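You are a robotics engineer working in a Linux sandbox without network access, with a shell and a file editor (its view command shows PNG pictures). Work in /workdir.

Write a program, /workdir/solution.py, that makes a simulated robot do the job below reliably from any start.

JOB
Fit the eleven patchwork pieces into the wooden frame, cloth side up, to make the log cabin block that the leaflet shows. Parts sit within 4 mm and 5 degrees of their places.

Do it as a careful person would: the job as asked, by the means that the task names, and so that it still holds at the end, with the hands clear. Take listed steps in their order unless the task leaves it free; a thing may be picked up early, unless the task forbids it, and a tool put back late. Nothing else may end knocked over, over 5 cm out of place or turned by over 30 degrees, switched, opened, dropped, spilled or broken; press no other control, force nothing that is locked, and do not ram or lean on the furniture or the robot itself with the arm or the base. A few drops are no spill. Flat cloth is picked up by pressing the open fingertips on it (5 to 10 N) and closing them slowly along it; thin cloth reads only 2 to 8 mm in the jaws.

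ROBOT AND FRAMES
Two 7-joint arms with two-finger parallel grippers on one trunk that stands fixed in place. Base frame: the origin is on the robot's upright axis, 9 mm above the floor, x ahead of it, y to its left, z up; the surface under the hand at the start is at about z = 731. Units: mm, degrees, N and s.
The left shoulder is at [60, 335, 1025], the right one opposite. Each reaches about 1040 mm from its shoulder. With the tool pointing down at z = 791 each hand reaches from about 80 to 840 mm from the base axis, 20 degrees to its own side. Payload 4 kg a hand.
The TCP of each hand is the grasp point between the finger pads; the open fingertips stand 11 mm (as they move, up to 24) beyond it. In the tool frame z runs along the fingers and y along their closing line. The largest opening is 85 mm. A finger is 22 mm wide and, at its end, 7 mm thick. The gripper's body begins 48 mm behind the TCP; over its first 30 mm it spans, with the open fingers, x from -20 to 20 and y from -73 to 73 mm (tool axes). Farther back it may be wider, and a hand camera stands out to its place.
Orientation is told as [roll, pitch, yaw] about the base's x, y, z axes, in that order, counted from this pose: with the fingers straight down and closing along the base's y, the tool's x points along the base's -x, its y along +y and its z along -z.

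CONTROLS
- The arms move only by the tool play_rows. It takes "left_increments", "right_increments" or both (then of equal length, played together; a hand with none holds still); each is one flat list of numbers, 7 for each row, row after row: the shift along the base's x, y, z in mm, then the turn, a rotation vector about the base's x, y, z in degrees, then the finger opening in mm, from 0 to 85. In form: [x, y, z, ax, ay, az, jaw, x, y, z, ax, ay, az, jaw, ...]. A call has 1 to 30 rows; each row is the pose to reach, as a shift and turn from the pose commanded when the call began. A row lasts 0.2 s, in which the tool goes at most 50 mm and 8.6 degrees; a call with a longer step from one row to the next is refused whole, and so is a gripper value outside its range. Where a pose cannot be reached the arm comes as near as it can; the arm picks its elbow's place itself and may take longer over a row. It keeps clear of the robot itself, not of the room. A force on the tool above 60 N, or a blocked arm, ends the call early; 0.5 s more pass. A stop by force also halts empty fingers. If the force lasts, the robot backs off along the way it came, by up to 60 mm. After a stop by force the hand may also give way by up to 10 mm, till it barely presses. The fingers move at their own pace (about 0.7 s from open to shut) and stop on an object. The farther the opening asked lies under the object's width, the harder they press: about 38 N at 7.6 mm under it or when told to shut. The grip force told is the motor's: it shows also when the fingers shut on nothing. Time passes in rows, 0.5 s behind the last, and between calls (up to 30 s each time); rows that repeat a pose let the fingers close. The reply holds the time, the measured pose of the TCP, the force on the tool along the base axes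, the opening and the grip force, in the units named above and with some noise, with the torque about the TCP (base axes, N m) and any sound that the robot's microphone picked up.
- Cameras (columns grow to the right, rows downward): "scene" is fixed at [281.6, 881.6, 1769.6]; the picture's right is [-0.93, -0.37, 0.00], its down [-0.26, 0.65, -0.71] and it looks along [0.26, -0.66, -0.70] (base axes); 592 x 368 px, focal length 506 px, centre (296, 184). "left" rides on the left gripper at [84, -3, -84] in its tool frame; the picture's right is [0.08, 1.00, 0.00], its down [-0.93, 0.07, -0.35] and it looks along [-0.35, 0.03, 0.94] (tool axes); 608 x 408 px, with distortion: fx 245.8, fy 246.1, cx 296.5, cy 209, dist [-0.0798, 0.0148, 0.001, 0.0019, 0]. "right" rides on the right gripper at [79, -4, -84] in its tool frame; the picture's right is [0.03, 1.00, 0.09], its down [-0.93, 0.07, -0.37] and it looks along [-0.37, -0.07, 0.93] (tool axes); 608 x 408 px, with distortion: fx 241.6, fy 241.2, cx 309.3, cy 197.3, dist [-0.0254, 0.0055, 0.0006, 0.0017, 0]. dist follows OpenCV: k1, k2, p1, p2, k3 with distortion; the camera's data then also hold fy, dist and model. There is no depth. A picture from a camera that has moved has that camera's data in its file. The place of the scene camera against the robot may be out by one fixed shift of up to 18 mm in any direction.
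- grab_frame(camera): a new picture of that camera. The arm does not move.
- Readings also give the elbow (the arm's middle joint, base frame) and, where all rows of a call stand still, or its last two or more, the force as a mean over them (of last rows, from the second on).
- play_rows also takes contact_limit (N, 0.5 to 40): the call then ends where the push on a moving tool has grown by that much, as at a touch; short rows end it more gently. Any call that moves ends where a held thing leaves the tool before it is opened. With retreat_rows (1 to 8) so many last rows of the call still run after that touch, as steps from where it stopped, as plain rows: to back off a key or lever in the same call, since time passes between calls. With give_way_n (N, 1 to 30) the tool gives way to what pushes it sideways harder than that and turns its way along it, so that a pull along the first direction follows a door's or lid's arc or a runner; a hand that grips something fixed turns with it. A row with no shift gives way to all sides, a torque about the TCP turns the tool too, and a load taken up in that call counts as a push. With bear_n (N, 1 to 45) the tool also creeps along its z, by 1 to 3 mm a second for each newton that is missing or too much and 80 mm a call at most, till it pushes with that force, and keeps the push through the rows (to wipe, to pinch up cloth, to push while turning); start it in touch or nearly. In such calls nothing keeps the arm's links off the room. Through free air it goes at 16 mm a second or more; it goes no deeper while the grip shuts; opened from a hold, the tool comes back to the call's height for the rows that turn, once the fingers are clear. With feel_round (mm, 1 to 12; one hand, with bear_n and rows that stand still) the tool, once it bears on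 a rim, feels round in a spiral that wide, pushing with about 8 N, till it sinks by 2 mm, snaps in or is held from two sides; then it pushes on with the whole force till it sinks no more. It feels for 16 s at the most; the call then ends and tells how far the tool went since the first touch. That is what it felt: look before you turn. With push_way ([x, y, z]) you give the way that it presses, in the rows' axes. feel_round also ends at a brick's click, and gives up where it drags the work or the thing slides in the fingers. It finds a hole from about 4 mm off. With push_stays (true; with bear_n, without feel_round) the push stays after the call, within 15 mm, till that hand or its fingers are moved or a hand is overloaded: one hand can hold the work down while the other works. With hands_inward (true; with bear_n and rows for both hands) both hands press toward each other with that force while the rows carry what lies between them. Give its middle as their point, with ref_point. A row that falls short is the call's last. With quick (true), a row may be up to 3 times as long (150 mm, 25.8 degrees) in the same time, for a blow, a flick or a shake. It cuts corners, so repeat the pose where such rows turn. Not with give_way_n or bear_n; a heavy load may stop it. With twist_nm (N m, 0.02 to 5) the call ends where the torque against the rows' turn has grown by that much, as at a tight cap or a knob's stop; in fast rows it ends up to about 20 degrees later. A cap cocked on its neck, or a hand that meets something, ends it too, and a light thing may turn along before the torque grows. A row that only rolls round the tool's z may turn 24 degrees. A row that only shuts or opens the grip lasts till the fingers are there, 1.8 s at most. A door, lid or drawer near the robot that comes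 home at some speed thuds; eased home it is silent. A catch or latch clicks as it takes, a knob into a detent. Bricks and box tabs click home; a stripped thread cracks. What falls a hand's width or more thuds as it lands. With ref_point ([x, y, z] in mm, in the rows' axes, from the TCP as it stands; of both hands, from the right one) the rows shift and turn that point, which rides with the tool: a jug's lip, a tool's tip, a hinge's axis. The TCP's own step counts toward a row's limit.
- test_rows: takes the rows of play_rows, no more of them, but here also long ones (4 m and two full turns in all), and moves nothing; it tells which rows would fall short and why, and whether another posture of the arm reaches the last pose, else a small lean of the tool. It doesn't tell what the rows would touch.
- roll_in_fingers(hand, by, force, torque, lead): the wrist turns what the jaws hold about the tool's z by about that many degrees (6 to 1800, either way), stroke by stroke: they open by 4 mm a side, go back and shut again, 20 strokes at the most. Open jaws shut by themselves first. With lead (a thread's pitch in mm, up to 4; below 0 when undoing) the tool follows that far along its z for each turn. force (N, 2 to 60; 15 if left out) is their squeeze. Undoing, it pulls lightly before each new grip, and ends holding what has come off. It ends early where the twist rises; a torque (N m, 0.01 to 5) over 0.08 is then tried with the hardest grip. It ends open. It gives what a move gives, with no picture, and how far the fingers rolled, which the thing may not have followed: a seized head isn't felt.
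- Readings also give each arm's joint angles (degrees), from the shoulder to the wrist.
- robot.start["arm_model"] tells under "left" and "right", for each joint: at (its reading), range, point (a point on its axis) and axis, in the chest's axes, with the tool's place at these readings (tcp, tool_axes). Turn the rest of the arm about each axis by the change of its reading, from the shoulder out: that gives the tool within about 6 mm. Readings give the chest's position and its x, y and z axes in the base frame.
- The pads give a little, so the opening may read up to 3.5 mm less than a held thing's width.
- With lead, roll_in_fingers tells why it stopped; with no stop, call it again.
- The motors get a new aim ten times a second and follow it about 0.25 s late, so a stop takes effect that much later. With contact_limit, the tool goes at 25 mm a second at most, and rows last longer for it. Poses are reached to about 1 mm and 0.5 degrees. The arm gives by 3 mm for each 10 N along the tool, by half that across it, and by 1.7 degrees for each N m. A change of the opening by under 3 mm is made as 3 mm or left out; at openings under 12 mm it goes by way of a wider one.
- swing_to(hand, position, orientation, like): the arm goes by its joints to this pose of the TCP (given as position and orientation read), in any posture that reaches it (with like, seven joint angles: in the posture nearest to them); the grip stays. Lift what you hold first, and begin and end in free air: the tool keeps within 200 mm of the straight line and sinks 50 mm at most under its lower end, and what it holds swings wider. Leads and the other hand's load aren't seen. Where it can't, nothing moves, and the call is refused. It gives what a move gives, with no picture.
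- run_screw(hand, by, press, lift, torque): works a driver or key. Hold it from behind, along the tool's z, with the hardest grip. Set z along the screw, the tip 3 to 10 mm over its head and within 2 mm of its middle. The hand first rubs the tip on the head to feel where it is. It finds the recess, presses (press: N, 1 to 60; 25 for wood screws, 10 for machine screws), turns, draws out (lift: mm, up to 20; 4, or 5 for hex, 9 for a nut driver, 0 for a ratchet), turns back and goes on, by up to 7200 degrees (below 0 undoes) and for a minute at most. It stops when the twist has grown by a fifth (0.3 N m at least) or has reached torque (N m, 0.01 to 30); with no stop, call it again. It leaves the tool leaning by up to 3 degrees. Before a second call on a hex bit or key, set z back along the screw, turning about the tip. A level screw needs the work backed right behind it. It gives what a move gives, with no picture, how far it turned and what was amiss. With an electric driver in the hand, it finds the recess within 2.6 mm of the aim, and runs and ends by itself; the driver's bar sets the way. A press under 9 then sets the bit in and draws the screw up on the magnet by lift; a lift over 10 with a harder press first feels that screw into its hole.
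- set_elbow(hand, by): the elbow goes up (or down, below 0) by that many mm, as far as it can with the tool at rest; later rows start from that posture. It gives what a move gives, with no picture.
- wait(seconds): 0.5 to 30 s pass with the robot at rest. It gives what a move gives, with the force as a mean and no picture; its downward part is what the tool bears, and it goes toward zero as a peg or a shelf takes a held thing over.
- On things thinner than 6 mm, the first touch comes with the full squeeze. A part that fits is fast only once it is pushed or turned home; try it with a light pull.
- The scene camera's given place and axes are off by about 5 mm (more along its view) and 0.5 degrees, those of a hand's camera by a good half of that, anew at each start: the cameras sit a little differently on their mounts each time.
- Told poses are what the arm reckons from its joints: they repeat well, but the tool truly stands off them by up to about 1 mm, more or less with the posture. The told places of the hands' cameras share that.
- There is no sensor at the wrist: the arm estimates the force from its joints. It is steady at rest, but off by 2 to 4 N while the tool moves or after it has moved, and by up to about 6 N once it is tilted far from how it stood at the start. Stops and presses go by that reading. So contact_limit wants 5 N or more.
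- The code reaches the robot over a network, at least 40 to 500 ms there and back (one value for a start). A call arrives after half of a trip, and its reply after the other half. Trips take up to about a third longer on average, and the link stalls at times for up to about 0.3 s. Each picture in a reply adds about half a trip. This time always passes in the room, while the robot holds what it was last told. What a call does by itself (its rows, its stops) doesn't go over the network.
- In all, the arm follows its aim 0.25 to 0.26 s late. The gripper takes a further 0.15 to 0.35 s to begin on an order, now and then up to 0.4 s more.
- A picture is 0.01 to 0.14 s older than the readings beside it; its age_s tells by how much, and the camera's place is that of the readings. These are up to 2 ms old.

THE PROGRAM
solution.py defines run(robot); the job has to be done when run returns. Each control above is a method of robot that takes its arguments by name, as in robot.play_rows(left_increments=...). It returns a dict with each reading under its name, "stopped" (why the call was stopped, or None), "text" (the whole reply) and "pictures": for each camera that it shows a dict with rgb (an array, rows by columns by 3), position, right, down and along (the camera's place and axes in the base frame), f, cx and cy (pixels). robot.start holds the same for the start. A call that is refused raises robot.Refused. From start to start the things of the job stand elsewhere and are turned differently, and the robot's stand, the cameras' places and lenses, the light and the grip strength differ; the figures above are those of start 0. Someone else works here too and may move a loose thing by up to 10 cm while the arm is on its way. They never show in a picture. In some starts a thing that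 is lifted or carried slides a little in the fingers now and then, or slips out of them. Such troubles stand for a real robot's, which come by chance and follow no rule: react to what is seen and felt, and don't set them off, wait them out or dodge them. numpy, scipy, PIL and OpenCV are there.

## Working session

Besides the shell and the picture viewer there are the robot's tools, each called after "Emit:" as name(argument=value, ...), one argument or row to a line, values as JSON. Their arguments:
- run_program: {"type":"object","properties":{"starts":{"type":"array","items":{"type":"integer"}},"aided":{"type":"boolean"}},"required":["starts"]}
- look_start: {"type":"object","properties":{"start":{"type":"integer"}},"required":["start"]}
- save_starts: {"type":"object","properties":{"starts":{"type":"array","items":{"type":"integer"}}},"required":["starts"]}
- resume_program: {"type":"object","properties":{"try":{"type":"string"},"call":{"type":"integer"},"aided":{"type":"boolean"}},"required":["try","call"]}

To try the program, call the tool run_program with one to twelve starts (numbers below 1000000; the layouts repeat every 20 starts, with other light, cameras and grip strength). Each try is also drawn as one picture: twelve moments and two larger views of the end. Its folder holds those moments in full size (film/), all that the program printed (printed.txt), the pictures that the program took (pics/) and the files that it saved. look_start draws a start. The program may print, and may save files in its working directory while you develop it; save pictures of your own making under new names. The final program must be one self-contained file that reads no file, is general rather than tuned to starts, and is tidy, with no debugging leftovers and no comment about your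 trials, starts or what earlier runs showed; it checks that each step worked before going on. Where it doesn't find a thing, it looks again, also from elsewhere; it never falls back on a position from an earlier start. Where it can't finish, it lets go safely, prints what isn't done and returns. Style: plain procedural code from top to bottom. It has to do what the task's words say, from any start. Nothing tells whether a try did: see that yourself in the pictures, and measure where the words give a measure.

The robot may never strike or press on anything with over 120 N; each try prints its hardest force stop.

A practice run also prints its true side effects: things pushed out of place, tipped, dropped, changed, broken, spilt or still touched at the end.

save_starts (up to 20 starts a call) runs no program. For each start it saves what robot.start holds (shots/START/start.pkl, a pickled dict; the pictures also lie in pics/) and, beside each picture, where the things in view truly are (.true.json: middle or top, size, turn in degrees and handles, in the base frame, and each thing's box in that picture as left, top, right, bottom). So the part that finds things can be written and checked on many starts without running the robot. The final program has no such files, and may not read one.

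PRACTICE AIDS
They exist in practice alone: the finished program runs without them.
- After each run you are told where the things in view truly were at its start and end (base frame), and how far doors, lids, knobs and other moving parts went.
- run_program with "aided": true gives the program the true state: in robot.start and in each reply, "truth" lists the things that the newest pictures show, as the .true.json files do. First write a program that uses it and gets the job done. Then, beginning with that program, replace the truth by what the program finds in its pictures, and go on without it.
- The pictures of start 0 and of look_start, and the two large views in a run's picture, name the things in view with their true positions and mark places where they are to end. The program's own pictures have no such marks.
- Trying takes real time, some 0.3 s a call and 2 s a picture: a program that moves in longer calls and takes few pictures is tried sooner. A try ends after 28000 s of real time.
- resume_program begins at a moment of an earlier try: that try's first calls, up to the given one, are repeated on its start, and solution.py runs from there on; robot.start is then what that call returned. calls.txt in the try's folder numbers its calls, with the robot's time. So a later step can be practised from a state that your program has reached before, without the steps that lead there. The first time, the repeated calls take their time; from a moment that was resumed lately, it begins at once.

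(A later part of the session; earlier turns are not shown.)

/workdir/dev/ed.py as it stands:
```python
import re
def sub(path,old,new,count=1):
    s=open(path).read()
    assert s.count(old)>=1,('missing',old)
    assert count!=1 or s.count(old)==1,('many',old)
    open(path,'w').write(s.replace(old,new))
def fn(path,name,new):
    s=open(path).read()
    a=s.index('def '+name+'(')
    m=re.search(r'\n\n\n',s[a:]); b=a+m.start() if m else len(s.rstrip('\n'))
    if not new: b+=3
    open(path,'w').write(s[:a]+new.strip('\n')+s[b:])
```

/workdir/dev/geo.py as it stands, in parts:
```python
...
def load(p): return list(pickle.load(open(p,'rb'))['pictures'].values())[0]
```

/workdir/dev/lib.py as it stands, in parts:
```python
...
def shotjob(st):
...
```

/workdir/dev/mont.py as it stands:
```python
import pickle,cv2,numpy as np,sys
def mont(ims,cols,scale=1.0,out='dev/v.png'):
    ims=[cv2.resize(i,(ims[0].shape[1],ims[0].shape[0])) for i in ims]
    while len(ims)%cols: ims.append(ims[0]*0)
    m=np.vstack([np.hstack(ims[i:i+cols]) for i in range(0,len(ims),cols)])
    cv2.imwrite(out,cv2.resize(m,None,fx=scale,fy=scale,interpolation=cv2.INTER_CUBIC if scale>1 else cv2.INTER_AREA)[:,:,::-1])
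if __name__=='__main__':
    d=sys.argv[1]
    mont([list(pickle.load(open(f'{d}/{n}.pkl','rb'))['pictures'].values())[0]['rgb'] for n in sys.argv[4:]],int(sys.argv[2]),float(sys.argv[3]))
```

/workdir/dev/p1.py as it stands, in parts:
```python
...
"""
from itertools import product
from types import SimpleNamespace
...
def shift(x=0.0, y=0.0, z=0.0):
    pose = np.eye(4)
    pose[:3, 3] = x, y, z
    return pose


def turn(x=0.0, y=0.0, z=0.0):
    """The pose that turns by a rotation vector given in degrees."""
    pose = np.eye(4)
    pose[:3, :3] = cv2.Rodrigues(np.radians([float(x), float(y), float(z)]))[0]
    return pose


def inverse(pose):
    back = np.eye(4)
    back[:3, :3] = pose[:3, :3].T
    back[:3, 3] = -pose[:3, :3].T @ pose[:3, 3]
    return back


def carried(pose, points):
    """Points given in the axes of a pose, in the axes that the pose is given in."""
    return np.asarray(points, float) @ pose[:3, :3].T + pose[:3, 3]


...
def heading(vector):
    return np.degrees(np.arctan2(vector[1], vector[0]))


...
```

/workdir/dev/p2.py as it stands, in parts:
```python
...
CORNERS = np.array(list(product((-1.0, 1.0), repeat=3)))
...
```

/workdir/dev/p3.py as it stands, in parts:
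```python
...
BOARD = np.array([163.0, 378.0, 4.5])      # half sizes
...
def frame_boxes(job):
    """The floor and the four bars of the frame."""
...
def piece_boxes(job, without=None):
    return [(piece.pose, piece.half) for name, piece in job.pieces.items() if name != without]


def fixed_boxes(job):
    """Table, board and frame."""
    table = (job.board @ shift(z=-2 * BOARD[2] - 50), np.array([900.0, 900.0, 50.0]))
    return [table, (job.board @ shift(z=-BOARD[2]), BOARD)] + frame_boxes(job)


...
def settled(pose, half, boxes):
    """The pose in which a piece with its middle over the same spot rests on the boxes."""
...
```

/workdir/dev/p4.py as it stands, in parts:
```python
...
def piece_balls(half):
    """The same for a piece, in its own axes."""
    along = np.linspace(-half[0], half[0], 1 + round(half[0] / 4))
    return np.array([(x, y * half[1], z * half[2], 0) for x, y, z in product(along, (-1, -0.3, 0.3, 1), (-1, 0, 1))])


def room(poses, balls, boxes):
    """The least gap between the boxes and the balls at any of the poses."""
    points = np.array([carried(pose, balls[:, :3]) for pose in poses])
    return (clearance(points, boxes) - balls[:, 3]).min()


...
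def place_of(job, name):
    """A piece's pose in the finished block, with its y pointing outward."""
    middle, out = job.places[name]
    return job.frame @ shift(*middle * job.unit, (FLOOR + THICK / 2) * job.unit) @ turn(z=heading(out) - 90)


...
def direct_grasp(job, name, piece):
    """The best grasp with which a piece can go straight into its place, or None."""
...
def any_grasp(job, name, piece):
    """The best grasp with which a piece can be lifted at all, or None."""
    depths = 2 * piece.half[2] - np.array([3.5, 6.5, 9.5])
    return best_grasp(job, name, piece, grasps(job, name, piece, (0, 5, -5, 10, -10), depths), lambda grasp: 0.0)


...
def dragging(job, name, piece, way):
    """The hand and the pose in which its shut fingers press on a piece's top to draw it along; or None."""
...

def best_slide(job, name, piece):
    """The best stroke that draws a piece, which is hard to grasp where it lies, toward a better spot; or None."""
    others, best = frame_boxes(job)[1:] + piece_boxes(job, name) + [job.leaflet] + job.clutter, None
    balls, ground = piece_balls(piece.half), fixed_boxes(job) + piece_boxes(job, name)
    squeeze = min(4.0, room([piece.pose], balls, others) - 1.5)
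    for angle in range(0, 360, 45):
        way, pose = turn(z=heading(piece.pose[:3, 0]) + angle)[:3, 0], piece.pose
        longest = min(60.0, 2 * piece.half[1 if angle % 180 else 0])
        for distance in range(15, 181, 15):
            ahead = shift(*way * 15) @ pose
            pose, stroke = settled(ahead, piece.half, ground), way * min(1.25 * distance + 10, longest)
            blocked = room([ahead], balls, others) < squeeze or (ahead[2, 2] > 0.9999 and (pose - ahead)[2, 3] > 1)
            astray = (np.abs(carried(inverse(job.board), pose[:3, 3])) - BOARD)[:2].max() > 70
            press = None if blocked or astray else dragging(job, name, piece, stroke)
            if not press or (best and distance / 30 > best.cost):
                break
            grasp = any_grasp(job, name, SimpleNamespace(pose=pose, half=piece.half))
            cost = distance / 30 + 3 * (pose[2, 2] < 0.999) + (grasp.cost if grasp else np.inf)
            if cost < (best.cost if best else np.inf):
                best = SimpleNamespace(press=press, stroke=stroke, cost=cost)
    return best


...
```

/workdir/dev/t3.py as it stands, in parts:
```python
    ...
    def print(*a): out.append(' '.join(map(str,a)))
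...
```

```bash
cd /workdir; export OMP_NUM_THREADS=1; cat > dev/t21.py <<'E'
from lib import *
d=pickle.load(open('runs/025_start58/d0710_end.pkl','rb')); job=d['job']
name='yellow'; piece=job.pieces[name]
print('board',job.board[:3,3],heading(job.board[:3,0]),'frame',job.frame[:3,3],heading(job.frame[:3,0]),job.unit)
for n,p in job.pieces.items():
    if n not in job.fitted: print(n,(inverse(job.board)@p.pose)[:3,3],heading((inverse(job.board)@p.pose)[:3,0]),p.pose[2,2])
print('in frame',(inverse(job.frame)@piece.pose)[:3,3])
others = frame_boxes(job)[1:] + piece_boxes(job, name) + [job.leaflet] + job.clutter
balls, ground = piece_balls(piece.half), fixed_boxes(job) + piece_boxes(job, name)
squeeze = min(4.0, room([piece.pose], balls, others) - 1.5); print('squeeze',squeeze)
for angle in range(0,360,45):
    way, pose = turn(z=heading(piece.pose[:3, 0]) + angle)[:3, 0], piece.pose
    longest = min(60.0, 2 * piece.half[1 if angle % 180 else 0])
    out=[]
    for distance in range(15, 301, 15):
        ahead = shift(*way * 15) @ pose
        pose, stroke = settled(ahead, piece.half, ground), way * min(1.25 * distance + 10, longest)
        r=room([ahead], balls, others)
        press=dragging(job,name,piece,stroke)
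        g=any_grasp(job,name,SimpleNamespace(pose=pose,half=piece.half))
        out.append((distance,round(r,1),bool(press),g and round(g.cost)))
        if r<-3: break
    print(angle,way[:2],out)
E
time PYTHONPATH=dev python3 dev/t21.py; ls runs/025_start58/film
```

```text
00_0s.png
01_22s.png
02_53s.png
03_97s.png
04_136s.png
05_173s.png
06_217s.png
07_278s.png
08_349s.png
09_487s.png
10_606s.png
11_710s.pngTraceback (most recent call last):
  File "/workdir/dev/t21.py", line 1, in <module>
    from lib import *
  File "/workdir/dev/lib.py", line 3, in <module>
    for _p in sorted(glob.glob('/workdir/dev/p[0-9].py')): exec(compile(open(_p).read(),_p,'exec'))
                                                           ~~~~^^^^^^^^^^^^^^^^^^^^^^^^^^^^^^^^^^^^
  File "/workdir/dev/p1.py", line 10, in <module>
    import cv2
ModuleNotFoundError: No module named 'cv2'

real	0m0.045s
user	0m0.031s
sys	0m0.011s
```

View /workdir/runs/025_start58/film.png

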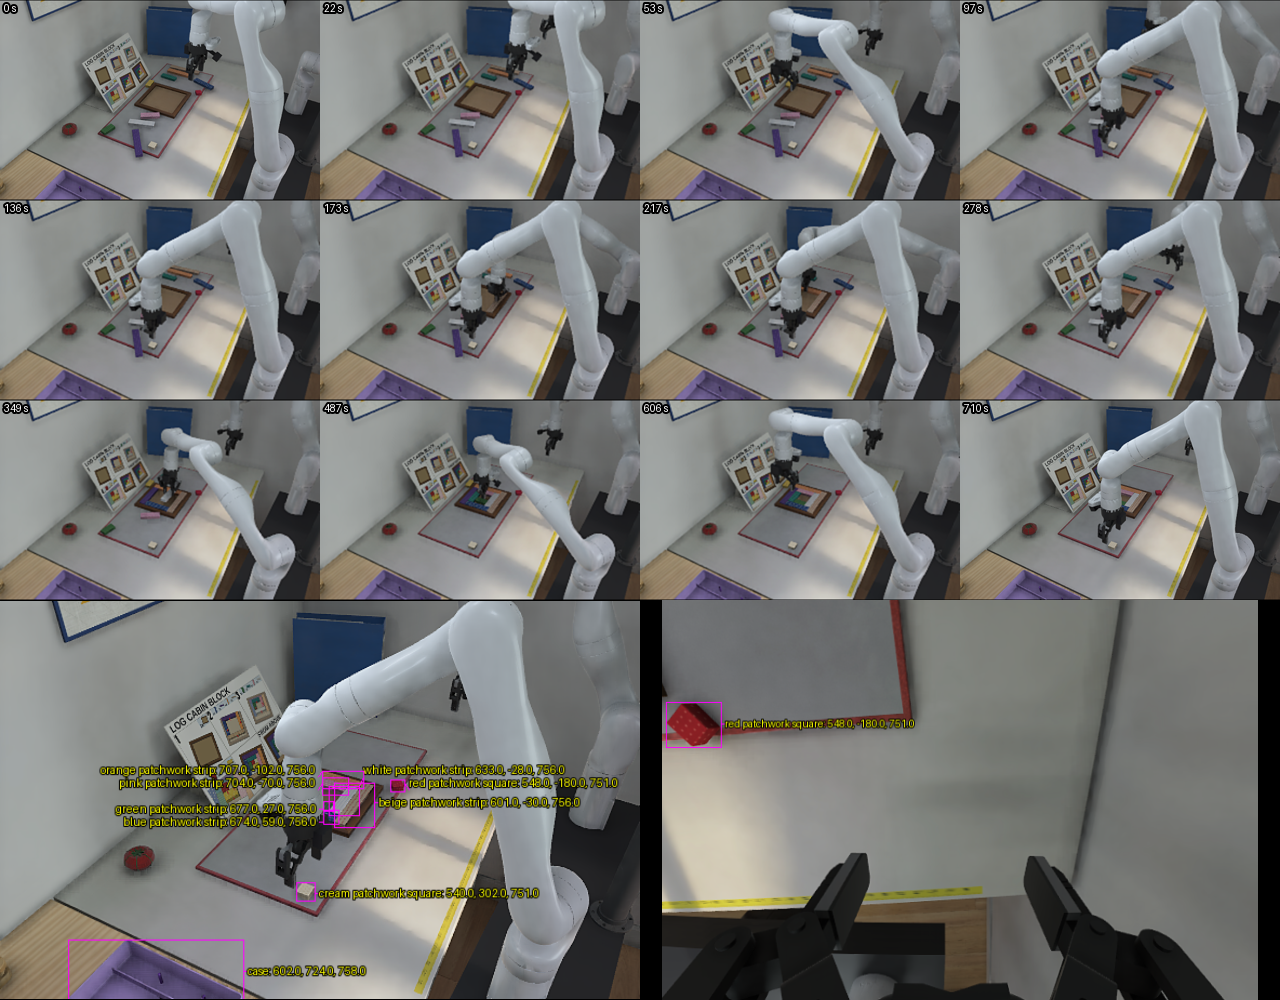

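```bash
cd /workdir; export OMP_NUM_THREADS=1; time python3 dev/t21.py
```

```text
board [685.42 -20.82 742.85] 5.586951358094446 frame [683.07 -21.93 742.84] 5.737760855972471 32.4069663686154
cream [-114.03  335.4     8.06] 0.6849443963095339 0.9999999999999148
red [-152.91 -144.2     8.13] 33.94453234982767 0.9999999999998239
yellow [152.38 -87.91   8.1 ] 94.44578459545085 0.999999999999888
in frame [154.6  -87.45   8.12]
squeeze 4.0
0 [-0.17  0.98] [(15, np.float64(15.1), True, None), (30, np.float64(15.3), True, None), (45, np.float64(14.2), True, None), (60, np.float64(13.0), True, None), (75, np.float64(11.9), True, None), (90, np.float64(10.8), True, None), (105, np.float64(9.7), True, None), (120, np.float64(8.5), True, None), (135, np.float64(7.4), True, None), (150, np.float64(6.3), True, None), (165, np.float64(5.2), True, None), (180, np.float64(4.7), True, None), (195, np.float64(4.7), True, 5), (210, np.float64(4.8), True, 3), (225, np.float64(4.4), True, 2), (240, np.float64(4.4), True, 2), (255, np.float64(15.2), True, 2), (270, np.float64(29.5), True, 1), (285, np.float64(30.4), True, 1), (300, np.float64(31.3), True, 1)]
45 [-0.82  0.57] [(15, np.float64(6.2), True, None), (30, np.float64(-5.2), True, None)]
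90 [-0.98 -0.17] [(15, np.float64(2.6), True, None), (30, np.float64(-6.1), True, None)]
135 [-0.57 -0.82] [(15, np.float64(7.7), True, None), (30, np.float64(-2.0), True, None), (45, np.float64(-6.1), True, None)]
180 [ 0.17 -0.98] [(15, np.float64(13.4), True, None), (30, np.float64(12.6), True, None), (45, np.float64(11.8), True, None), (60, np.float64(11.0), True, None), (75, np.float64(10.2), True, None), (90, np.float64(9.4), True, None), (105, np.float64(9.4), True, None), (120, np.float64(9.5), True, None), (135, np.float64(9.4), True, None), (150, np.float64(9.2), True, None), (165, np.float64(13.3), True, None), (180, np.float64(24.6), True, None), (195, np.float64(39.0), True, None), (210, np.float64(53.6), True, None), (225, np.float64(68.4), True, None), (240, np.float64(79.7), True, None), (255, np.float64(64.7), True, None), (270, np.float64(49.9), True, None), (285, np.float64(34.9), True, None), (300, np.float64(19.9), True, None)]
225 [ 0.82 -0.57] [(15, np.float64(4.4), True, None), (30, np.float64(-4.0), True, None)]
270 [0.98 0.17] [(15, np.float64(1.2), True, None), (30, np.float64(-10.9), False, None)]
315 [0.57 0.82] [(15, np.float64(5.6), True, None), (30, np.float64(-3.1), True, None)]
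real	0m5.365s
user	0m4.954s
sys	0m0.109s
```

```bash
cd /workdir; export OMP_NUM_THREADS=1; cat > dev/e.py <<'E'
from ed import *
fn('dev/p4.py','best_slide','''
def first_stroke(piece, way, distance):
    """How far the fingers go to draw a piece so far this way, but not so far that they might run off its top."""
    spans = 2 * piece.half[:2] / (np.abs(way @ piece.pose[:3, :2]) + 1e-6) ** 0.5
    return way * min(1.25 * distance + 10, 60.0, *spans)


def best_slide(job, name, piece):
    """The first stroke of the best way to draw a piece, which is hard to grasp, to a better spot; or None."""
    others, best = frame_boxes(job)[1:] + piece_boxes(job, name) + [job.leaflet] + job.clutter, None
    balls, ground = piece_balls(piece.half), fixed_boxes(job) + piece_boxes(job, name)
    squeeze = min(4.0, room([piece.pose], balls, others) - 1.5)
    ways = [turn(z=heading(axes[:3, 0]) + angle)[:3, 0]
            for axes, spacing in ((piece.pose, 45), (job.frame, 90)) for angle in range(0, 360, spacing)]
    frontier, seen = [(0.5, [k], piece.pose) for k in range(len(ways))], set()
    while frontier and frontier[0][0] < (best.cost if best else 20):
        effort, steps, behind = heappop(frontier)
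        ahead = shift(*15 * ways[steps[-1]]) @ behind
        cell, first_leg = tuple(np.round(ahead[:2, 3] / 12)), len(list(next(groupby(steps))[1]))
        astray = (np.abs(carried(inverse(job.board), ahead[:3, 3])) - BOARD)[:2].max() > 70
        if astray or (first_leg < len(steps) and cell in seen) or room([ahead], balls, others) < squeeze:
            continue
        seen.add(cell)
        pose, stroke = settled(ahead, piece.half, ground), first_stroke(piece, ways[steps[0]], 15 * first_leg)
        press = dragging(job, name, piece, stroke)
        if not press or (ahead[2, 2] > 0.9999 and (pose - ahead)[2, 3] > 1):
            continue
        grasp = any_grasp(job, name, SimpleNamespace(pose=pose, half=piece.half))
        cost = effort + 3 * (pose[2, 2] < 0.999) + (grasp.cost if grasp else np.inf)
        if cost < (best.cost if best else np.inf):
            best = SimpleNamespace(press=press, stroke=stroke, cost=cost)
        for k in range(len(ways)):
            heappush(frontier, (effort + 0.5 + 3 * (k != steps[-1]), steps + [k], pose))
    return best
''')
sub('dev/p1.py','from itertools import product','from heapq import heappop, heappush\nfrom itertools import groupby, product')
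E
python3 dev/e.py
cat > dev/t21.py <<'E'
from lib import *
d=pickle.load(open('runs/025_start58/d0710_end.pkl','rb')); job=d['job']
name='yellow'; piece=job.pieces[name]
P0=piece.pose
def simulate(job,name,verbose=True):
    piece=job.pieces[name]
    for k in range(12):
        t=time.time()
        if piece.pose[2,2]>.9999 and direct_grasp(job,name,piece): return 'direct',k
        grasp = any_grasp(job, name, piece)
        slide = best_slide(job, name, piece) if not grasp or grasp.cost > 13 else None
        if verbose: print((inverse(job.board)@piece.pose)[:3,3],grasp and grasp.cost,slide and (slide.press[0],slide.cost,slide.stroke),time.time()-t)
        if slide and (not grasp or slide.cost + 8 < grasp.cost):
            L=np.linalg.norm(slide.stroke)
            piece.pose=settled(shift(*slide.stroke*(L-13)/L)@piece.pose@turn(z=np.random.randn()*3),piece.half,fixed_boxes(job)+piece_boxes(job,name))
        elif not grasp: return 'STUCK',k
        else: return 'lift',k
    return 'LOOP',k
if __name__=='__main__':
  for dx,dy in ((0,0),(-12,-11),(5,-60)):
    piece.pose=shift(dx,dy)@P0
    print(simulate(job,name))
E
time python3 dev/t21.py
```

```text
[152.38 -87.91   8.1 ] None ('right', np.float64(9.5), array([  6. , -59.7,   0. ])) 12.164175748825073
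[ 152.5  -134.91    8.1 ] None ('right', np.float64(4.5), array([-21.36, -32.08,   0.  ])) 3.970980405807495
[ 136.35 -154.69    8.1 ] 17.027383165240565 ('right', np.float64(2.5), array([-31.4,  -8. ,   0. ])) 1.7899565696716309
[ 117.16 -157.63    8.1 ] 6.25 None 0.07277488708496094
('lift', 3)
[139.37 -97.69   8.11] None ('right', np.float64(8.5), array([ 10.45, -59.08,   0.  ])) 9.85400652885437
[ 143.01 -144.55    8.1 ] None ('right', np.float64(4.0), array([-21.41, -32.04,   0.  ])) 2.8972198963165283
[ 126.82 -164.3     8.1 ] 17.24034708586689 ('right', np.float64(2.5), array([-31.55,  -7.39,   0.  ])) 2.0816214084625244
('direct', 3)
[ 151.51 -148.11    8.11] None ('right', np.float64(4.5), array([-22.09, -31.58,   0.  ])) 4.084486246109009
[ 134.91 -167.52    8.1 ] None ('right', np.float64(2.5), array([-32.11,  -4.39,   0.  ])) 2.2528443336486816
[ 115.52 -168.26    8.1 ] 6.25 None 0.0742483139038086
('lift', 2)
real	0m39.682s
user	0m39.595s
sys	0m0.044s
```

```bash
cd /workdir; export OMP_NUM_THREADS=1; cat > dev/t22.py <<'E'
from t21 import *
import collections
rng=np.random.default_rng(int(sys.argv[1])); tally=collections.Counter(); t0=time.time()
for st in range(140,160):
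    job,T=shotjob(st)
    if job is None: continue
    for name in list(job.places):
        if name in job.pieces:
            piece=job.pieces[name]; P0=piece.pose
            for rep in range(4):
                for _ in range(30):
                    a=rng.uniform(0,6.283); r=rng.uniform(40,100)*(rep>0)
                    P=shift(r*np.cos(a),r*np.sin(a))@P0@turn(z=rng.uniform(-20,20)*(rep>0))
                    if rep==0 or room([P],piece_balls(piece.half),frame_boxes(job)+piece_boxes(job,name)+[job.leaflet]+job.clutter)>3: break
                else: continue
                piece.pose=settled(P,piece.half,fixed_boxes(job)) if rep else P; Q=inverse(job.board)@piece.pose
                t=time.time(); res=simulate(job,name,False); tally[res]+=1
                if res[0] in('STUCK','LOOP') or res[1]>0: print(st,name,rep,Q[:3,3],round(heading(Q[:3,0])),'base',(job.board@Q)[:2,3],res,round(time.time()-t),flush=True)
            piece.pose=place_of(job,name)
        job.fitted.append(name)
    if time.time()-t0>500: break
print(st,tally)
E
time python3 dev/t22.py 1
```

```text
140 green 2 [234.15 317.59  -1.  ] -53 base [958.11 227.68] ('STUCK', 0) 0
141 pink 2 [ 169.97 -234.      5.62] -87 base [ 808.23 -297.29] ('lift', 1) 2
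143 yellow 0 [172.77 329.03   5.37] 106 base [792. 335.] ('direct', 1) 0
143 yellow 2 [193.4  368.19  -0.97] 90 base [811.94 374.51] ('lift', 1) 7
145 yellow 1 [231.8  278.15  -1.27] -107 base [883.46 253.85] ('lift', 3) 14
145 yellow 2 [249.23 276.67  -1.27] -90 base [900.94 254.2 ] ('STUCK', 0) 0
145 yellow 3 [231.25 261.25  -1.27] -118 base [884.67 236.99] ('lift', 2) 8
147 orange 0 [162.8  388.22   3.91] 150 base [825. 459.] ('direct', 1) 11
147 pink 0 [ 174.23 -275.08    4.52] 85 base [ 848. -204.] ('lift', 1) 7
148 beige 1 [  97.37 -391.04    4.69] 5 base [ 733.53 -325.68] ('STUCK', 0) 2
148 beige 3 [ 140.58 -406.83   -1.31] -5 base [ 776.46 -342.22] ('STUCK', 0) 2
152 beige 3 [ 182.   -385.02    3.84] 10 base [ 832.   -404.02] ('STUCK', 0) 2
152 yellow 3 [168.49 375.88   5.31] 99 base [818.49 356.88] ('lift', 1) 2
154 beige 3 [   0.55 -439.59    3.59] -146 base [ 680.21 -558.34] ('lift', 1) 14
157 purple 3 [ -12.15 -381.46    7.59] -179 base [ 642.27 -443.68] ('direct', 1) 11
157 teal 0 [152.81  36.75   8.  ] -96 base [836. -38.] ('direct', 3) 40
157 teal 1 [143.08  -8.07   8.34] -90 base [823.17 -82.03] ('lift', 2) 26
157 teal 2 [158.65  96.4    8.34] -92 base [845.99  21.1 ] ('lift', 4) 61
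157 teal 3 [166.53 -15.89   7.57] -87 base [846.02 -91.47] ('lift', 3) 60
158 yellow 0 [140.5  -98.22   8.  ] -86 base [ 834. -105.] ('lift', 2) 17
158 yellow 2 [ 166.19 -129.57    7.34] -90 base [ 862.83 -133.49] ('lift', 3) 12
158 yellow 3 [ 145.67 -193.79    8.1 ] -80 base [ 849.13 -199.5 ] ('lift', 2) 7
159 Counter({('direct', 0): 706, ('lift', 0): 106, ('STUCK', 0): 5, ('lift', 1): 5, ('lift', 2): 4, ('direct', 1): 3, ('lift', 3): 3, ('direct', 3): 1, ('lift', 4): 1})
real	7m59.225s
user	7m46.072s
sys	0m0.302s
```

```bash
cd /workdir; export OMP_NUM_THREADS=1; cat > dev/t23.py <<'E'
from t21 import *
ims=[]
for st,name,x,y,a in ((148,'beige',97.4,-391,5),(148,'beige',140.6,-406.8,-5),(152,'beige',182,-385,10)):
    job,T=shotjob(st); piece=job.pieces[name]
    piece.pose=settled(job.board@shift(x,y,8)@turn(z=a),piece.half,fixed_boxes(job))
    print([bool(dragging(job,name,piece,turn(z=k)[:3,0]*30)) for k in range(0,360,45)])
    im=np.full((500,600,3),255,np.uint8)
    for pose,half in fixed_boxes(job)+piece_boxes(job)+[job.leaflet]+job.clutter:
        c=carried(inverse(job.board)@pose,CORNERS*half)[:,:2]; c=c[ConvexHull(c).vertices]
        cv2.polylines(im,[np.c_[-c[:,1],300-c[:,0]].astype(np.int32)],True,(0,0,0))
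    ims.append(im)
cv2.imwrite('dev/v.png',np.hstack(ims))
E
time python3 dev/t23.py
```

```text
[False, False, False, False, False, False, False, False]
[False, False, False, False, False, False, False, False]
[False, False, False, False, False, False, False, False]
real	0m1.279s
user	0m1.037s
sys	0m0.133s
```

View /workdir/dev/v.png

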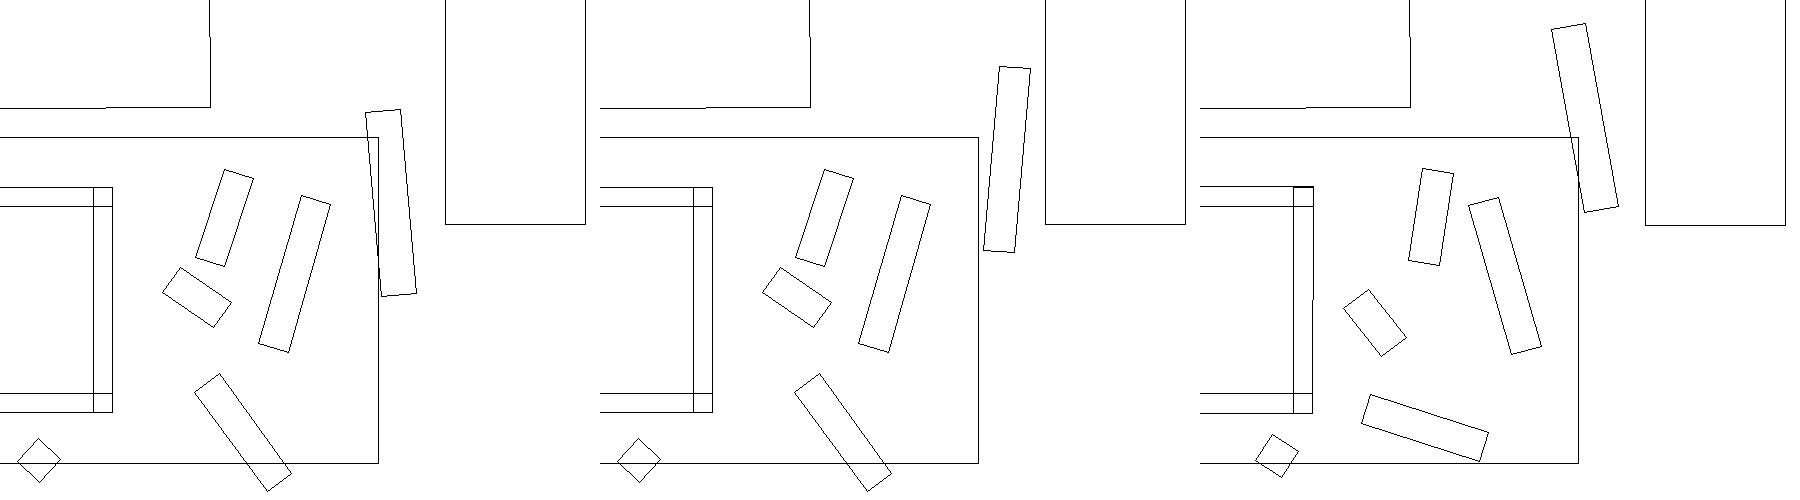

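```bash
cd /workdir; cat dev/p2.py
```

```text
# ---------------------------------------------------------------- pictures

CORNERS = np.array(list(product((-1.0, 1.0), repeat=3)))


def block(low, high):
    """The eight corners of an upright box."""
    return np.where(CORNERS < 0, low, high).astype(float)


def gripper_hulls(opening):
    """Convex parts, in the tool's axes, that together hold all that a hand camera sees of its gripper."""
    tip, half = tip_reach(opening), opening / 2
    hulls = [np.vstack([block([-32, -36, -72], [32, 36, -62]), block([-20, -36, -62], [20, 36, -50])])]
    for side in (np.array([1, 1, 1]), np.array([1, -1, 1])):
        end = block([-11, half, tip], [11, half + 8, tip])
        back = block([-9, half, tip - 38], [9, half + 14, tip - 8])
        root = block([-13, half, tip - 44], [13, half + 15, tip - 36])
        joint = block([-17, half, tip - 58], [17, half + 28, tip - 44])
        knuckle = block([-20, 4, -80], [20, 52 + half / 2, -66])
        hulls += [np.vstack([end, back, root]) * side, np.vstack([joint, knuckle]) * side]
    return hulls


def eye_pose(job, view):
    return view.told @ job.fix[view.hand]


def project(job, view, points):
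    """Pixels of points of the base frame; far outside the picture for what the camera cannot see."""
    local = carried(inverse(eye_pose(job, view)), points)
    depth = np.maximum(local[..., 2], 1e-3)
    x, y = local[..., 0] / depth, local[..., 1] / depth
    k1, k2, p1, p2, k3 = view.dist
    inside = x * x + y * y < view.widest
    square = np.minimum(x * x + y * y, view.widest)
    gain = 1 + square * (k1 + square * (k2 + square * k3))
    column = x * gain + inside * (2 * p1 * x * y + p2 * (square + 2 * x * x))
    row = y * gain + inside * (p1 * (square + 2 * y * y) + 2 * p2 * x * y)
    return np.clip(np.stack([column, row], -1) * view.focal + view.centre, -3000, 3000)


def sampled(image, pixels):
    flat = pixels.reshape(-1, pixels.shape[-2], 2).astype(np.float32)
    return cv2.remap(image, flat, None, cv2.INTER_LINEAR).reshape(pixels.shape[:-1] + image.shape[2:])


def tones(rgb):
    """Logarithmic brightness, redness and yellowness: shade and colour casts only shift them."""
    red, green, blue = np.moveaxis(np.log(np.maximum(rgb, 0) + 8.0), -1, 0)
    light = np.log(rgb @ np.float32([0.3, 0.55, 0.15]) + 8.0)
    return np.stack([light, red - green, (red + green) / 2 - blue], -1).astype(np.float32)


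def make_view(job, hand, picture, opening):
    """A hand camera's picture with its lens, its place, and where the gripper leaves it clear."""
    view = SimpleNamespace(
        hand=hand, told=camera_pose(picture), rgb=picture["rgb"].astype(np.float32),
        focal=np.array([picture["f"], picture.get("fy", picture["f"])]),
        centre=np.array([picture["cx"], picture["cy"]]), dist=np.array(picture.get("dist", np.zeros(5)), float))
    view.tool = view.told @ inverse(job.mount[hand])
    lens = np.array([[view.focal[0], 0, view.centre[0]], [0, view.focal[1], view.centre[1]], [0, 0, 1]])
    pixels = np.dstack(np.indices(view.rgb.shape[:2], np.float32)[::-1])
    rays = cv2.undistortPoints(pixels.reshape(-1, 1, 2), lens, view.dist).reshape(pixels.shape)
    view.widest = 1.05 * float((rays ** 2).sum(-1).max())
    hidden = np.zeros((1000, 1000), np.uint8)
    for hull in gripper_hulls(opening):
        local = carried(inverse(job.mount[hand] @ job.fix[hand]), hull)
        spots = 500 + 250 * local[:, :2] / np.maximum(local[:, 2:], 2.0)
        cv2.fillConvexPoly(hidden, cv2.convexHull(np.round(spots).astype(np.int32)), 1)
    hidden = cv2.dilate(sampled(hidden, 500 + 250 * rays), np.ones((5, 5), np.uint8))
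    view.clear = 1 - hidden.astype(np.float32)
    return view


def look(job, hand):
    picture = job.robot.grab_frame(camera=hand)["pictures"][hand]
    return make_view(job, hand, picture, job.reading[hand + "_opening"])


def behind(eye, points, boxes):
    """Which points are hidden from the eye by any of the boxes (pose, half sizes)."""
    hidden = np.zeros(points.shape[:-1], bool)
    for pose, half in boxes:
        start = carried(inverse(pose), eye)
        way = carried(inverse(pose), points) - start
        way[np.abs(way) < 1e-9] = 1e-9
        one, two = (-half - start) / way, (half - start) / way
        enter, leave = np.minimum(one, two).max(-1), np.maximum(one, two).min(-1)
        hidden |= (enter < leave) & (enter < 1) & (leave > 0)
    return hidden


def plane_grid(pose, half_x, half_y, pitch):
    """Points on a pose's xy plane; rows run along its y, columns along its x."""
    x, y = np.meshgrid(np.arange(-half_x, half_x + 0.01, pitch), np.arange(-half_y, half_y + 0.01, pitch))
    return carried(pose, np.stack([x, y, np.zeros_like(x)], -1))


def flattened(job, view, grid):
    """The picture's colours at the points of a grid, and where they are seen at all."""
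    pixels = project(job, view, grid)
    return sampled(view.rgb, pixels), sampled(view.clear, pixels) > 0.99


def oblong(size, half_x, half_y, angle):
    """A kernel that is 1 within a turned rectangle; all lengths in pixels."""
    y, x = np.mgrid[-size:size + 1, -size:size + 1]
    cos, sin = np.cos(np.radians(angle)), np.sin(np.radians(angle))
    inside = np.minimum(half_x - np.abs(cos * x + sin * y), half_y - np.abs(cos * y - sin * x))
    return np.clip(inside + 0.5, 0, 1).astype(np.float32)


def mean_under(image, kernel):
    return cv2.filter2D(image, -1, kernel / kernel.sum(), borderType=cv2.BORDER_CONSTANT)


# ------------------------------------------------------------ edge fitting

FINE = 0.25             # pixels between the samples across an edge


def rim_walls(half_x, half_y, top, foot, pitch, facing=1.0):
    """Short stretches of the four walls of a rectangle: rows of top point, half stretch, outward way, drop."""
    walls = []
    for out in ([1, 0, 0], [0, 1, 0], [-1, 0, 0], [0, -1, 0]):
        out = np.array(out, float)
        along = np.array([-out[1], out[0], 0])
        distance, length = (half_x, half_y - 2) if out[0] else (half_y, half_x - 2)
        count = max(2, round(2 * length / pitch))
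        for place in (np.arange(count) + 0.5) * 2 * length / count - length:
            walls.append([out * distance + along * place + [0, 0, top], along * length / count,
                          out * facing, [0, 0, foot - top]])
    return np.array(walls)


def edge_profile(job, view, pose, walls, span, boxes):
    """For each wall in sight, how well the picture shows it at each shift across its expected place."""
    eye = eye_pose(job, view)[:3, 3]
    top = carried(pose, walls[:, 0])
    along, out, drop = (walls[:, k] @ pose[:3, :3].T for k in (1, 2, 3))
    facing = ((eye - top) * out).sum(1) > 0
    outline = top + drop * facing[:, None]
    line = project(job, view, outline[:, None] + along[:, None] * np.linspace(-1, 1, 15)[:, None])
    middle, tangent = line[:, 7], line[:, -1] - line[:, 0]
    length = np.linalg.norm(tangent, axis=1)
    normal = tangent[:, ::-1] * [1, -1] / np.maximum(length, 1e-6)[:, None]
    normal *= np.sign(((project(job, view, outline + out) - middle) * normal).sum(1))[:, None]
    width = ((middle - project(job, view, top)) * normal).sum(1)
    probes = np.stack([np.full(len(top), 3.0), -width - 3.0], 1)
    probes = line[:, ::7, None] + normal[:, None, None] * probes[:, None, :, None]
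    seen = (length > 2) & (sampled(view.clear, probes).min((1, 2)) > 0.99)
    ends = along[:, None] * np.array([-1, 0, 1])[:, None]
    seen &= ~behind(eye, top[:, None] + ends, boxes).any(1)
    if not seen.any():
        return None
    footless = behind(eye, outline[:, None] + ends, boxes).any(1)[seen]
    line, normal, width = line[seen], normal[seen], width[seen]
    steps = np.arange(-span - 4, span + 4 + FINE / 2, FINE)
    rise, changes, insides = 0.0, [], []
    for back in (np.where(footless, width, 0), width):
        pixels = line[:, :, None] + normal[:, None, None] * (steps - back[:, None])[:, None, :, None]
        colours = cv2.GaussianBlur(np.sort(sampled(view.rgb, pixels), axis=1)[:, 2:9].mean(1), (17, 1), 3.0)
        clear = cv2.erode(sampled(view.clear, pixels[:, ::7]).min(1), np.ones((1, 21), np.uint8))[:, 16:-16] > 0.99
        step = (colours[:, 18:-14] - colours[:, 14:-18]) / np.sqrt(colours.mean((1, 2), keepdims=True) + 8)
        rise = rise + np.linalg.norm(step - 0.75 * step.mean(-1, keepdims=True), axis=-1)
        insides.append(tones(colours[:, 8:-24]) - job.grey[view.hand])
        changes.append((tones(colours[:, 24:-8]) - tones(colours[:, 8:-24])) * clear[..., None])
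    peak = np.zeros(rise.shape, bool)
    peak[:, 1:-1] = (rise[:, 1:-1] >= rise[:, :-2]) & (rise[:, 1:-1] > rise[:, 2:])
    hue = np.linalg.norm(changes[0][..., 1:], axis=-1)
    strength = 1.5 * hue + 0.5 * np.abs(changes[0][..., 0]) + 0.5 * np.abs(changes[1][..., 0])
    return SimpleNamespace(
        view=view, index=np.flatnonzero(seen), points=carried(inverse(pose), outline[seen]), normal=normal,
        level=(line[:, 7] * normal).sum(1), shifts=steps[16:-16], strength=strength, peak=peak,
        outer=changes[0], inner=changes[1], insides=insides, width=width)


def edge_profiles(job, views, pose, walls, span, boxes=()):
    return [profile for profile in (edge_profile(job, view, pose, walls, span, boxes) for view in views) if profile]


def misfit(job, profile, pose):
    """How far, in pixels across them, the walls of a thing at this pose lie from where the profiles were taken."""
    return (project(job, profile.view, carried(pose, profile.points)) * profile.normal).sum(-1) - profile.level


def best_shifts(profile, around=0.0, within=np.inf):
    """The shift with the strongest edge for each wall, and how much it is to be trusted (0 to 1)."""
    strength = profile.strength * profile.peak * (np.abs(profile.shifts - np.reshape(around, (-1, 1))) <= within)
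    return profile.shifts[strength.argmax(1)], np.clip((strength.max(1) - 0.05) / 0.17, 0, 1)


def nudged(pose, step):
    """A pose shifted (mm) and turned about its own middle (degrees) along the base's axes."""
    return shift(*pose[:3, 3] + step[:3]) @ turn(*step[3:6]) @ shift(*-pose[:3, 3]) @ pose


def softened(errors, scale):
    """Errors whose squares grow only slowly beyond the scale, so that false edges count little."""
    return np.sign(errors) * scale * np.sqrt(np.log1p((errors / scale) ** 2))


def slopes(job, profile, pose):
    """Pixels by which each wall shifts for a unit of each of the six nudges."""
    return np.stack([misfit(job, profile, nudged(pose, step)) for step in np.eye(6)]) - misfit(job, profile, pose)


def voted(job, pose, profiles, steps):
    """The pose, nudged by the one of the steps that lays its walls on the strongest edges."""
    votes = np.zeros(len(steps))
    for profile in profiles:
        worth = profile.peak * profile.strength ** 2 / (profile.strength ** 2 + 0.05)
        worth = np.pad(cv2.GaussianBlur(worth, (21, 1), 4.0), ((0, 0), (1, 1)))
        shifts = misfit(job, profile, pose) + steps @ slopes(job, profile, pose)
        columns = np.round((shifts - profile.shifts[0]) / FINE).astype(int) + 1
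        votes += worth[np.arange(len(worth)), np.clip(columns, 0, worth.shape[1] - 1)].sum(1)
    return nudged(pose, steps[(votes - 1e-4 * np.abs(steps).sum(1)).argmax()])


def level_steps(far, angle, count=9):
    """A lattice of nudges along the table and about the upright."""
    spread = np.linspace(-1, 1, 2 * count + 1)
    return np.array([(far * x, far * y, 0, 0, 0, angle * a) for x, y, a in product(spread, spread, spread[1::2])])


def snapped(job, pose, profiles, stiffness, within=2.0):
    """The pose that fits the edges near it best; stiffness says how little each nudge may be used."""
    if not profiles:
        return pose
    matrix = np.hstack([slopes(job, profile, pose) for profile in profiles]).T
    present = [misfit(job, profile, pose) for profile in profiles]
    found = [best_shifts(profile, now, within) for profile, now in zip(profiles, present)]
    wanted = np.concatenate([shifts for shifts, _ in found]) - np.concatenate(present)
    trust, step = np.concatenate([trust for _, trust in found]), np.zeros(6)
    for scale in (within, within / 2, 0.6, 0.5, 0.5):
        weights = trust / (1 + ((matrix @ step - wanted) / scale) ** 2)
        step = np.linalg.solve(matrix.T * weights @ matrix + np.diag(np.square(stiffness)), matrix.T * weights @ wanted)
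    return nudged(pose, step)


def support(job, pose, profiles, within=2.0):
    """For each wall in sight: its number, and how clearly an edge lies where the pose has it (0 to 1)."""
    index, clear = [np.zeros(0, int)], [np.zeros(0)]
    for profile in profiles:
        expected = misfit(job, profile, pose)
        shifts, trust = best_shifts(profile, expected, within)
        index.append(profile.index)
        clear.append(trust * (1 - (0.8 * (shifts - expected) / within) ** 2))
    return np.concatenate(index), np.concatenate(clear)


LEVEL = np.array([0.2, 0.2, 100, 100, 100, 0.2])
LEANING = np.array([0.2, 0.2, 1.5, 0.8, 0.8, 0.2])


# --------------------------------------------------------------- the frame

# Sizes in units of a piece's width.
OUTER, INNER, RIM, FLOOR, THICK = 117 / 32, 97 / 32, 14 / 32, 5 / 32, 0.5


def frame_walls(unit, empty):
    walls = [rim_walls(OUTER * unit, OUTER * unit, RIM * unit, 0, 18)]
    if empty:
        walls.append(rim_walls(INNER * unit, INNER * unit, RIM * unit, FLOOR * unit, 18, -1))
    return np.vstack(walls)


def frame_profiles(job, views, pose, span, empty, boxes=()):
    """Edge profiles of the frame, keeping only changes of the kind that its walls make."""
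    walls = frame_walls(job.unit, empty)
    profiles = edge_profiles(job, views, pose, walls, span, boxes)
    for profile in profiles:
        outside = (walls[profile.index, 0] * walls[profile.index, 2]).sum(1) > 0
        paler = profile.outer[..., 1] + profile.outer[..., 2] < 0
        dark_wall = np.sqrt(np.maximum(profile.outer[..., 0], 0) * np.maximum(-profile.inner[..., 0], 0))
        profile.strength = np.where(outside[:, None], profile.strength * paler,
                                    dark_wall * (profile.width > 2.5)[:, None])
    return profiles


def grey_tone(views):
    """The tone that grey things have in these pictures of one camera."""
    tone = np.vstack([tones(cv2.blur(view.rgb, (5, 5)))[view.clear > 0] for view in views])
    grey = np.median(tone, 0)
    for _ in range(3):
        grey = np.median(tone[np.linalg.norm(tone[:, 1:] - grey[1:], axis=1) < 0.15], 0)
    return grey * np.float32([0, 1, 1])


def search_frame(job, views, height):
    """The frame's rough pose: a square band of brown with colour inside and none around. None if there is none."""
    pitch = 3.0
    grid = plane_grid(shift(620, 0, height + RIM * job.unit), 390, 600, pitch)
    brown, coloured, count = (np.zeros(grid.shape[:2], np.float32) for _ in range(3))
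    for view in views:
        rgb, seen = flattened(job, view, grid)
        _, red, yellow = np.moveaxis(tones(rgb) - job.grey[view.hand], -1, 0)
        brown += seen * np.clip((np.minimum(red + 0.1, yellow) - 0.14) / 0.12, 0, 1) * (red < 2 * yellow)
        coloured += seen * np.clip((np.hypot(red, yellow) - 0.12) / 0.12, 0, 1)
        count += seen
    brown, coloured = brown / np.maximum(count, 1), coloured / np.maximum(count, 1)
    best, pose = 0.6, None
    for angle in np.arange(-45, 45, 3.0):
        hole, square, around = (oblong(66, half / pitch, half / pitch, angle)
                                for half in job.unit * np.array([INNER, OUTER, OUTER + 0.6]))
        score = (0.6 * mean_under(brown, square - hole) + 0.4 * mean_under(coloured, hole)
                 - 0.6 * mean_under(brown, around - square))
        if score.max() > best:
            best, spot = score.max(), grid[np.unravel_index(score.argmax(), score.shape)]
            pose = shift(spot[0], spot[1], height) @ turn(z=angle)
    return pose


def calibrate(job, views, spans):
    """Fit the empty frame's pose and size, and how the hand cameras truly sit, to all these views of it.

    Gives the share of the frame's walls in sight that were found where the fit has them.
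    """
    told = np.array([0.3, 0.3, 0.3, 3.0, 3.0, 3.0] * 2)
    for span in spans:
        profiles = frame_profiles(job, views, job.frame, span, span < 5)
        if not profiles:
            return 0.0
        found = [best_shifts(profile) for profile in profiles]
        frame, unit = job.frame, job.unit
        start = [0.0] * 5 + [v for hand in HANDS for v in (*job.fix[hand][:3, 3], *turn_vector(job.fix[hand]))]

        def residuals(values):
            job.frame = nudged(frame, np.array([*values[:3], 0, 0, values[3]]))
            job.unit = unit + values[4]
            for hand, fix in zip(HANDS, (values[5:11], values[11:])):
                job.fix[hand] = shift(*fix[:3]) @ turn(*fix[3:])
            sized = job.frame @ np.diag([job.unit / unit] * 3 + [1])
            parts = [softened(misfit(job, p, sized) - shifts, span / 5) * trust
                     for p, (shifts, trust) in zip(profiles, found)]
            felt = [10 * (job.frame[2, 3] + FLOOR * job.unit - floor) for floor in job.felt.values()]
            return np.concatenate(parts + [values[5:] * told * max(1, span / 3), felt, [0.3 * values[4]]])

        residuals(least_squares(residuals, start, max_nfev=15).x)
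    return np.mean(np.concatenate([(np.abs(misfit(job, p, job.frame) - shifts) < 1.5) & (trust > 0.2)
                                   for p, (shifts, trust) in zip(profiles, found)]))
```

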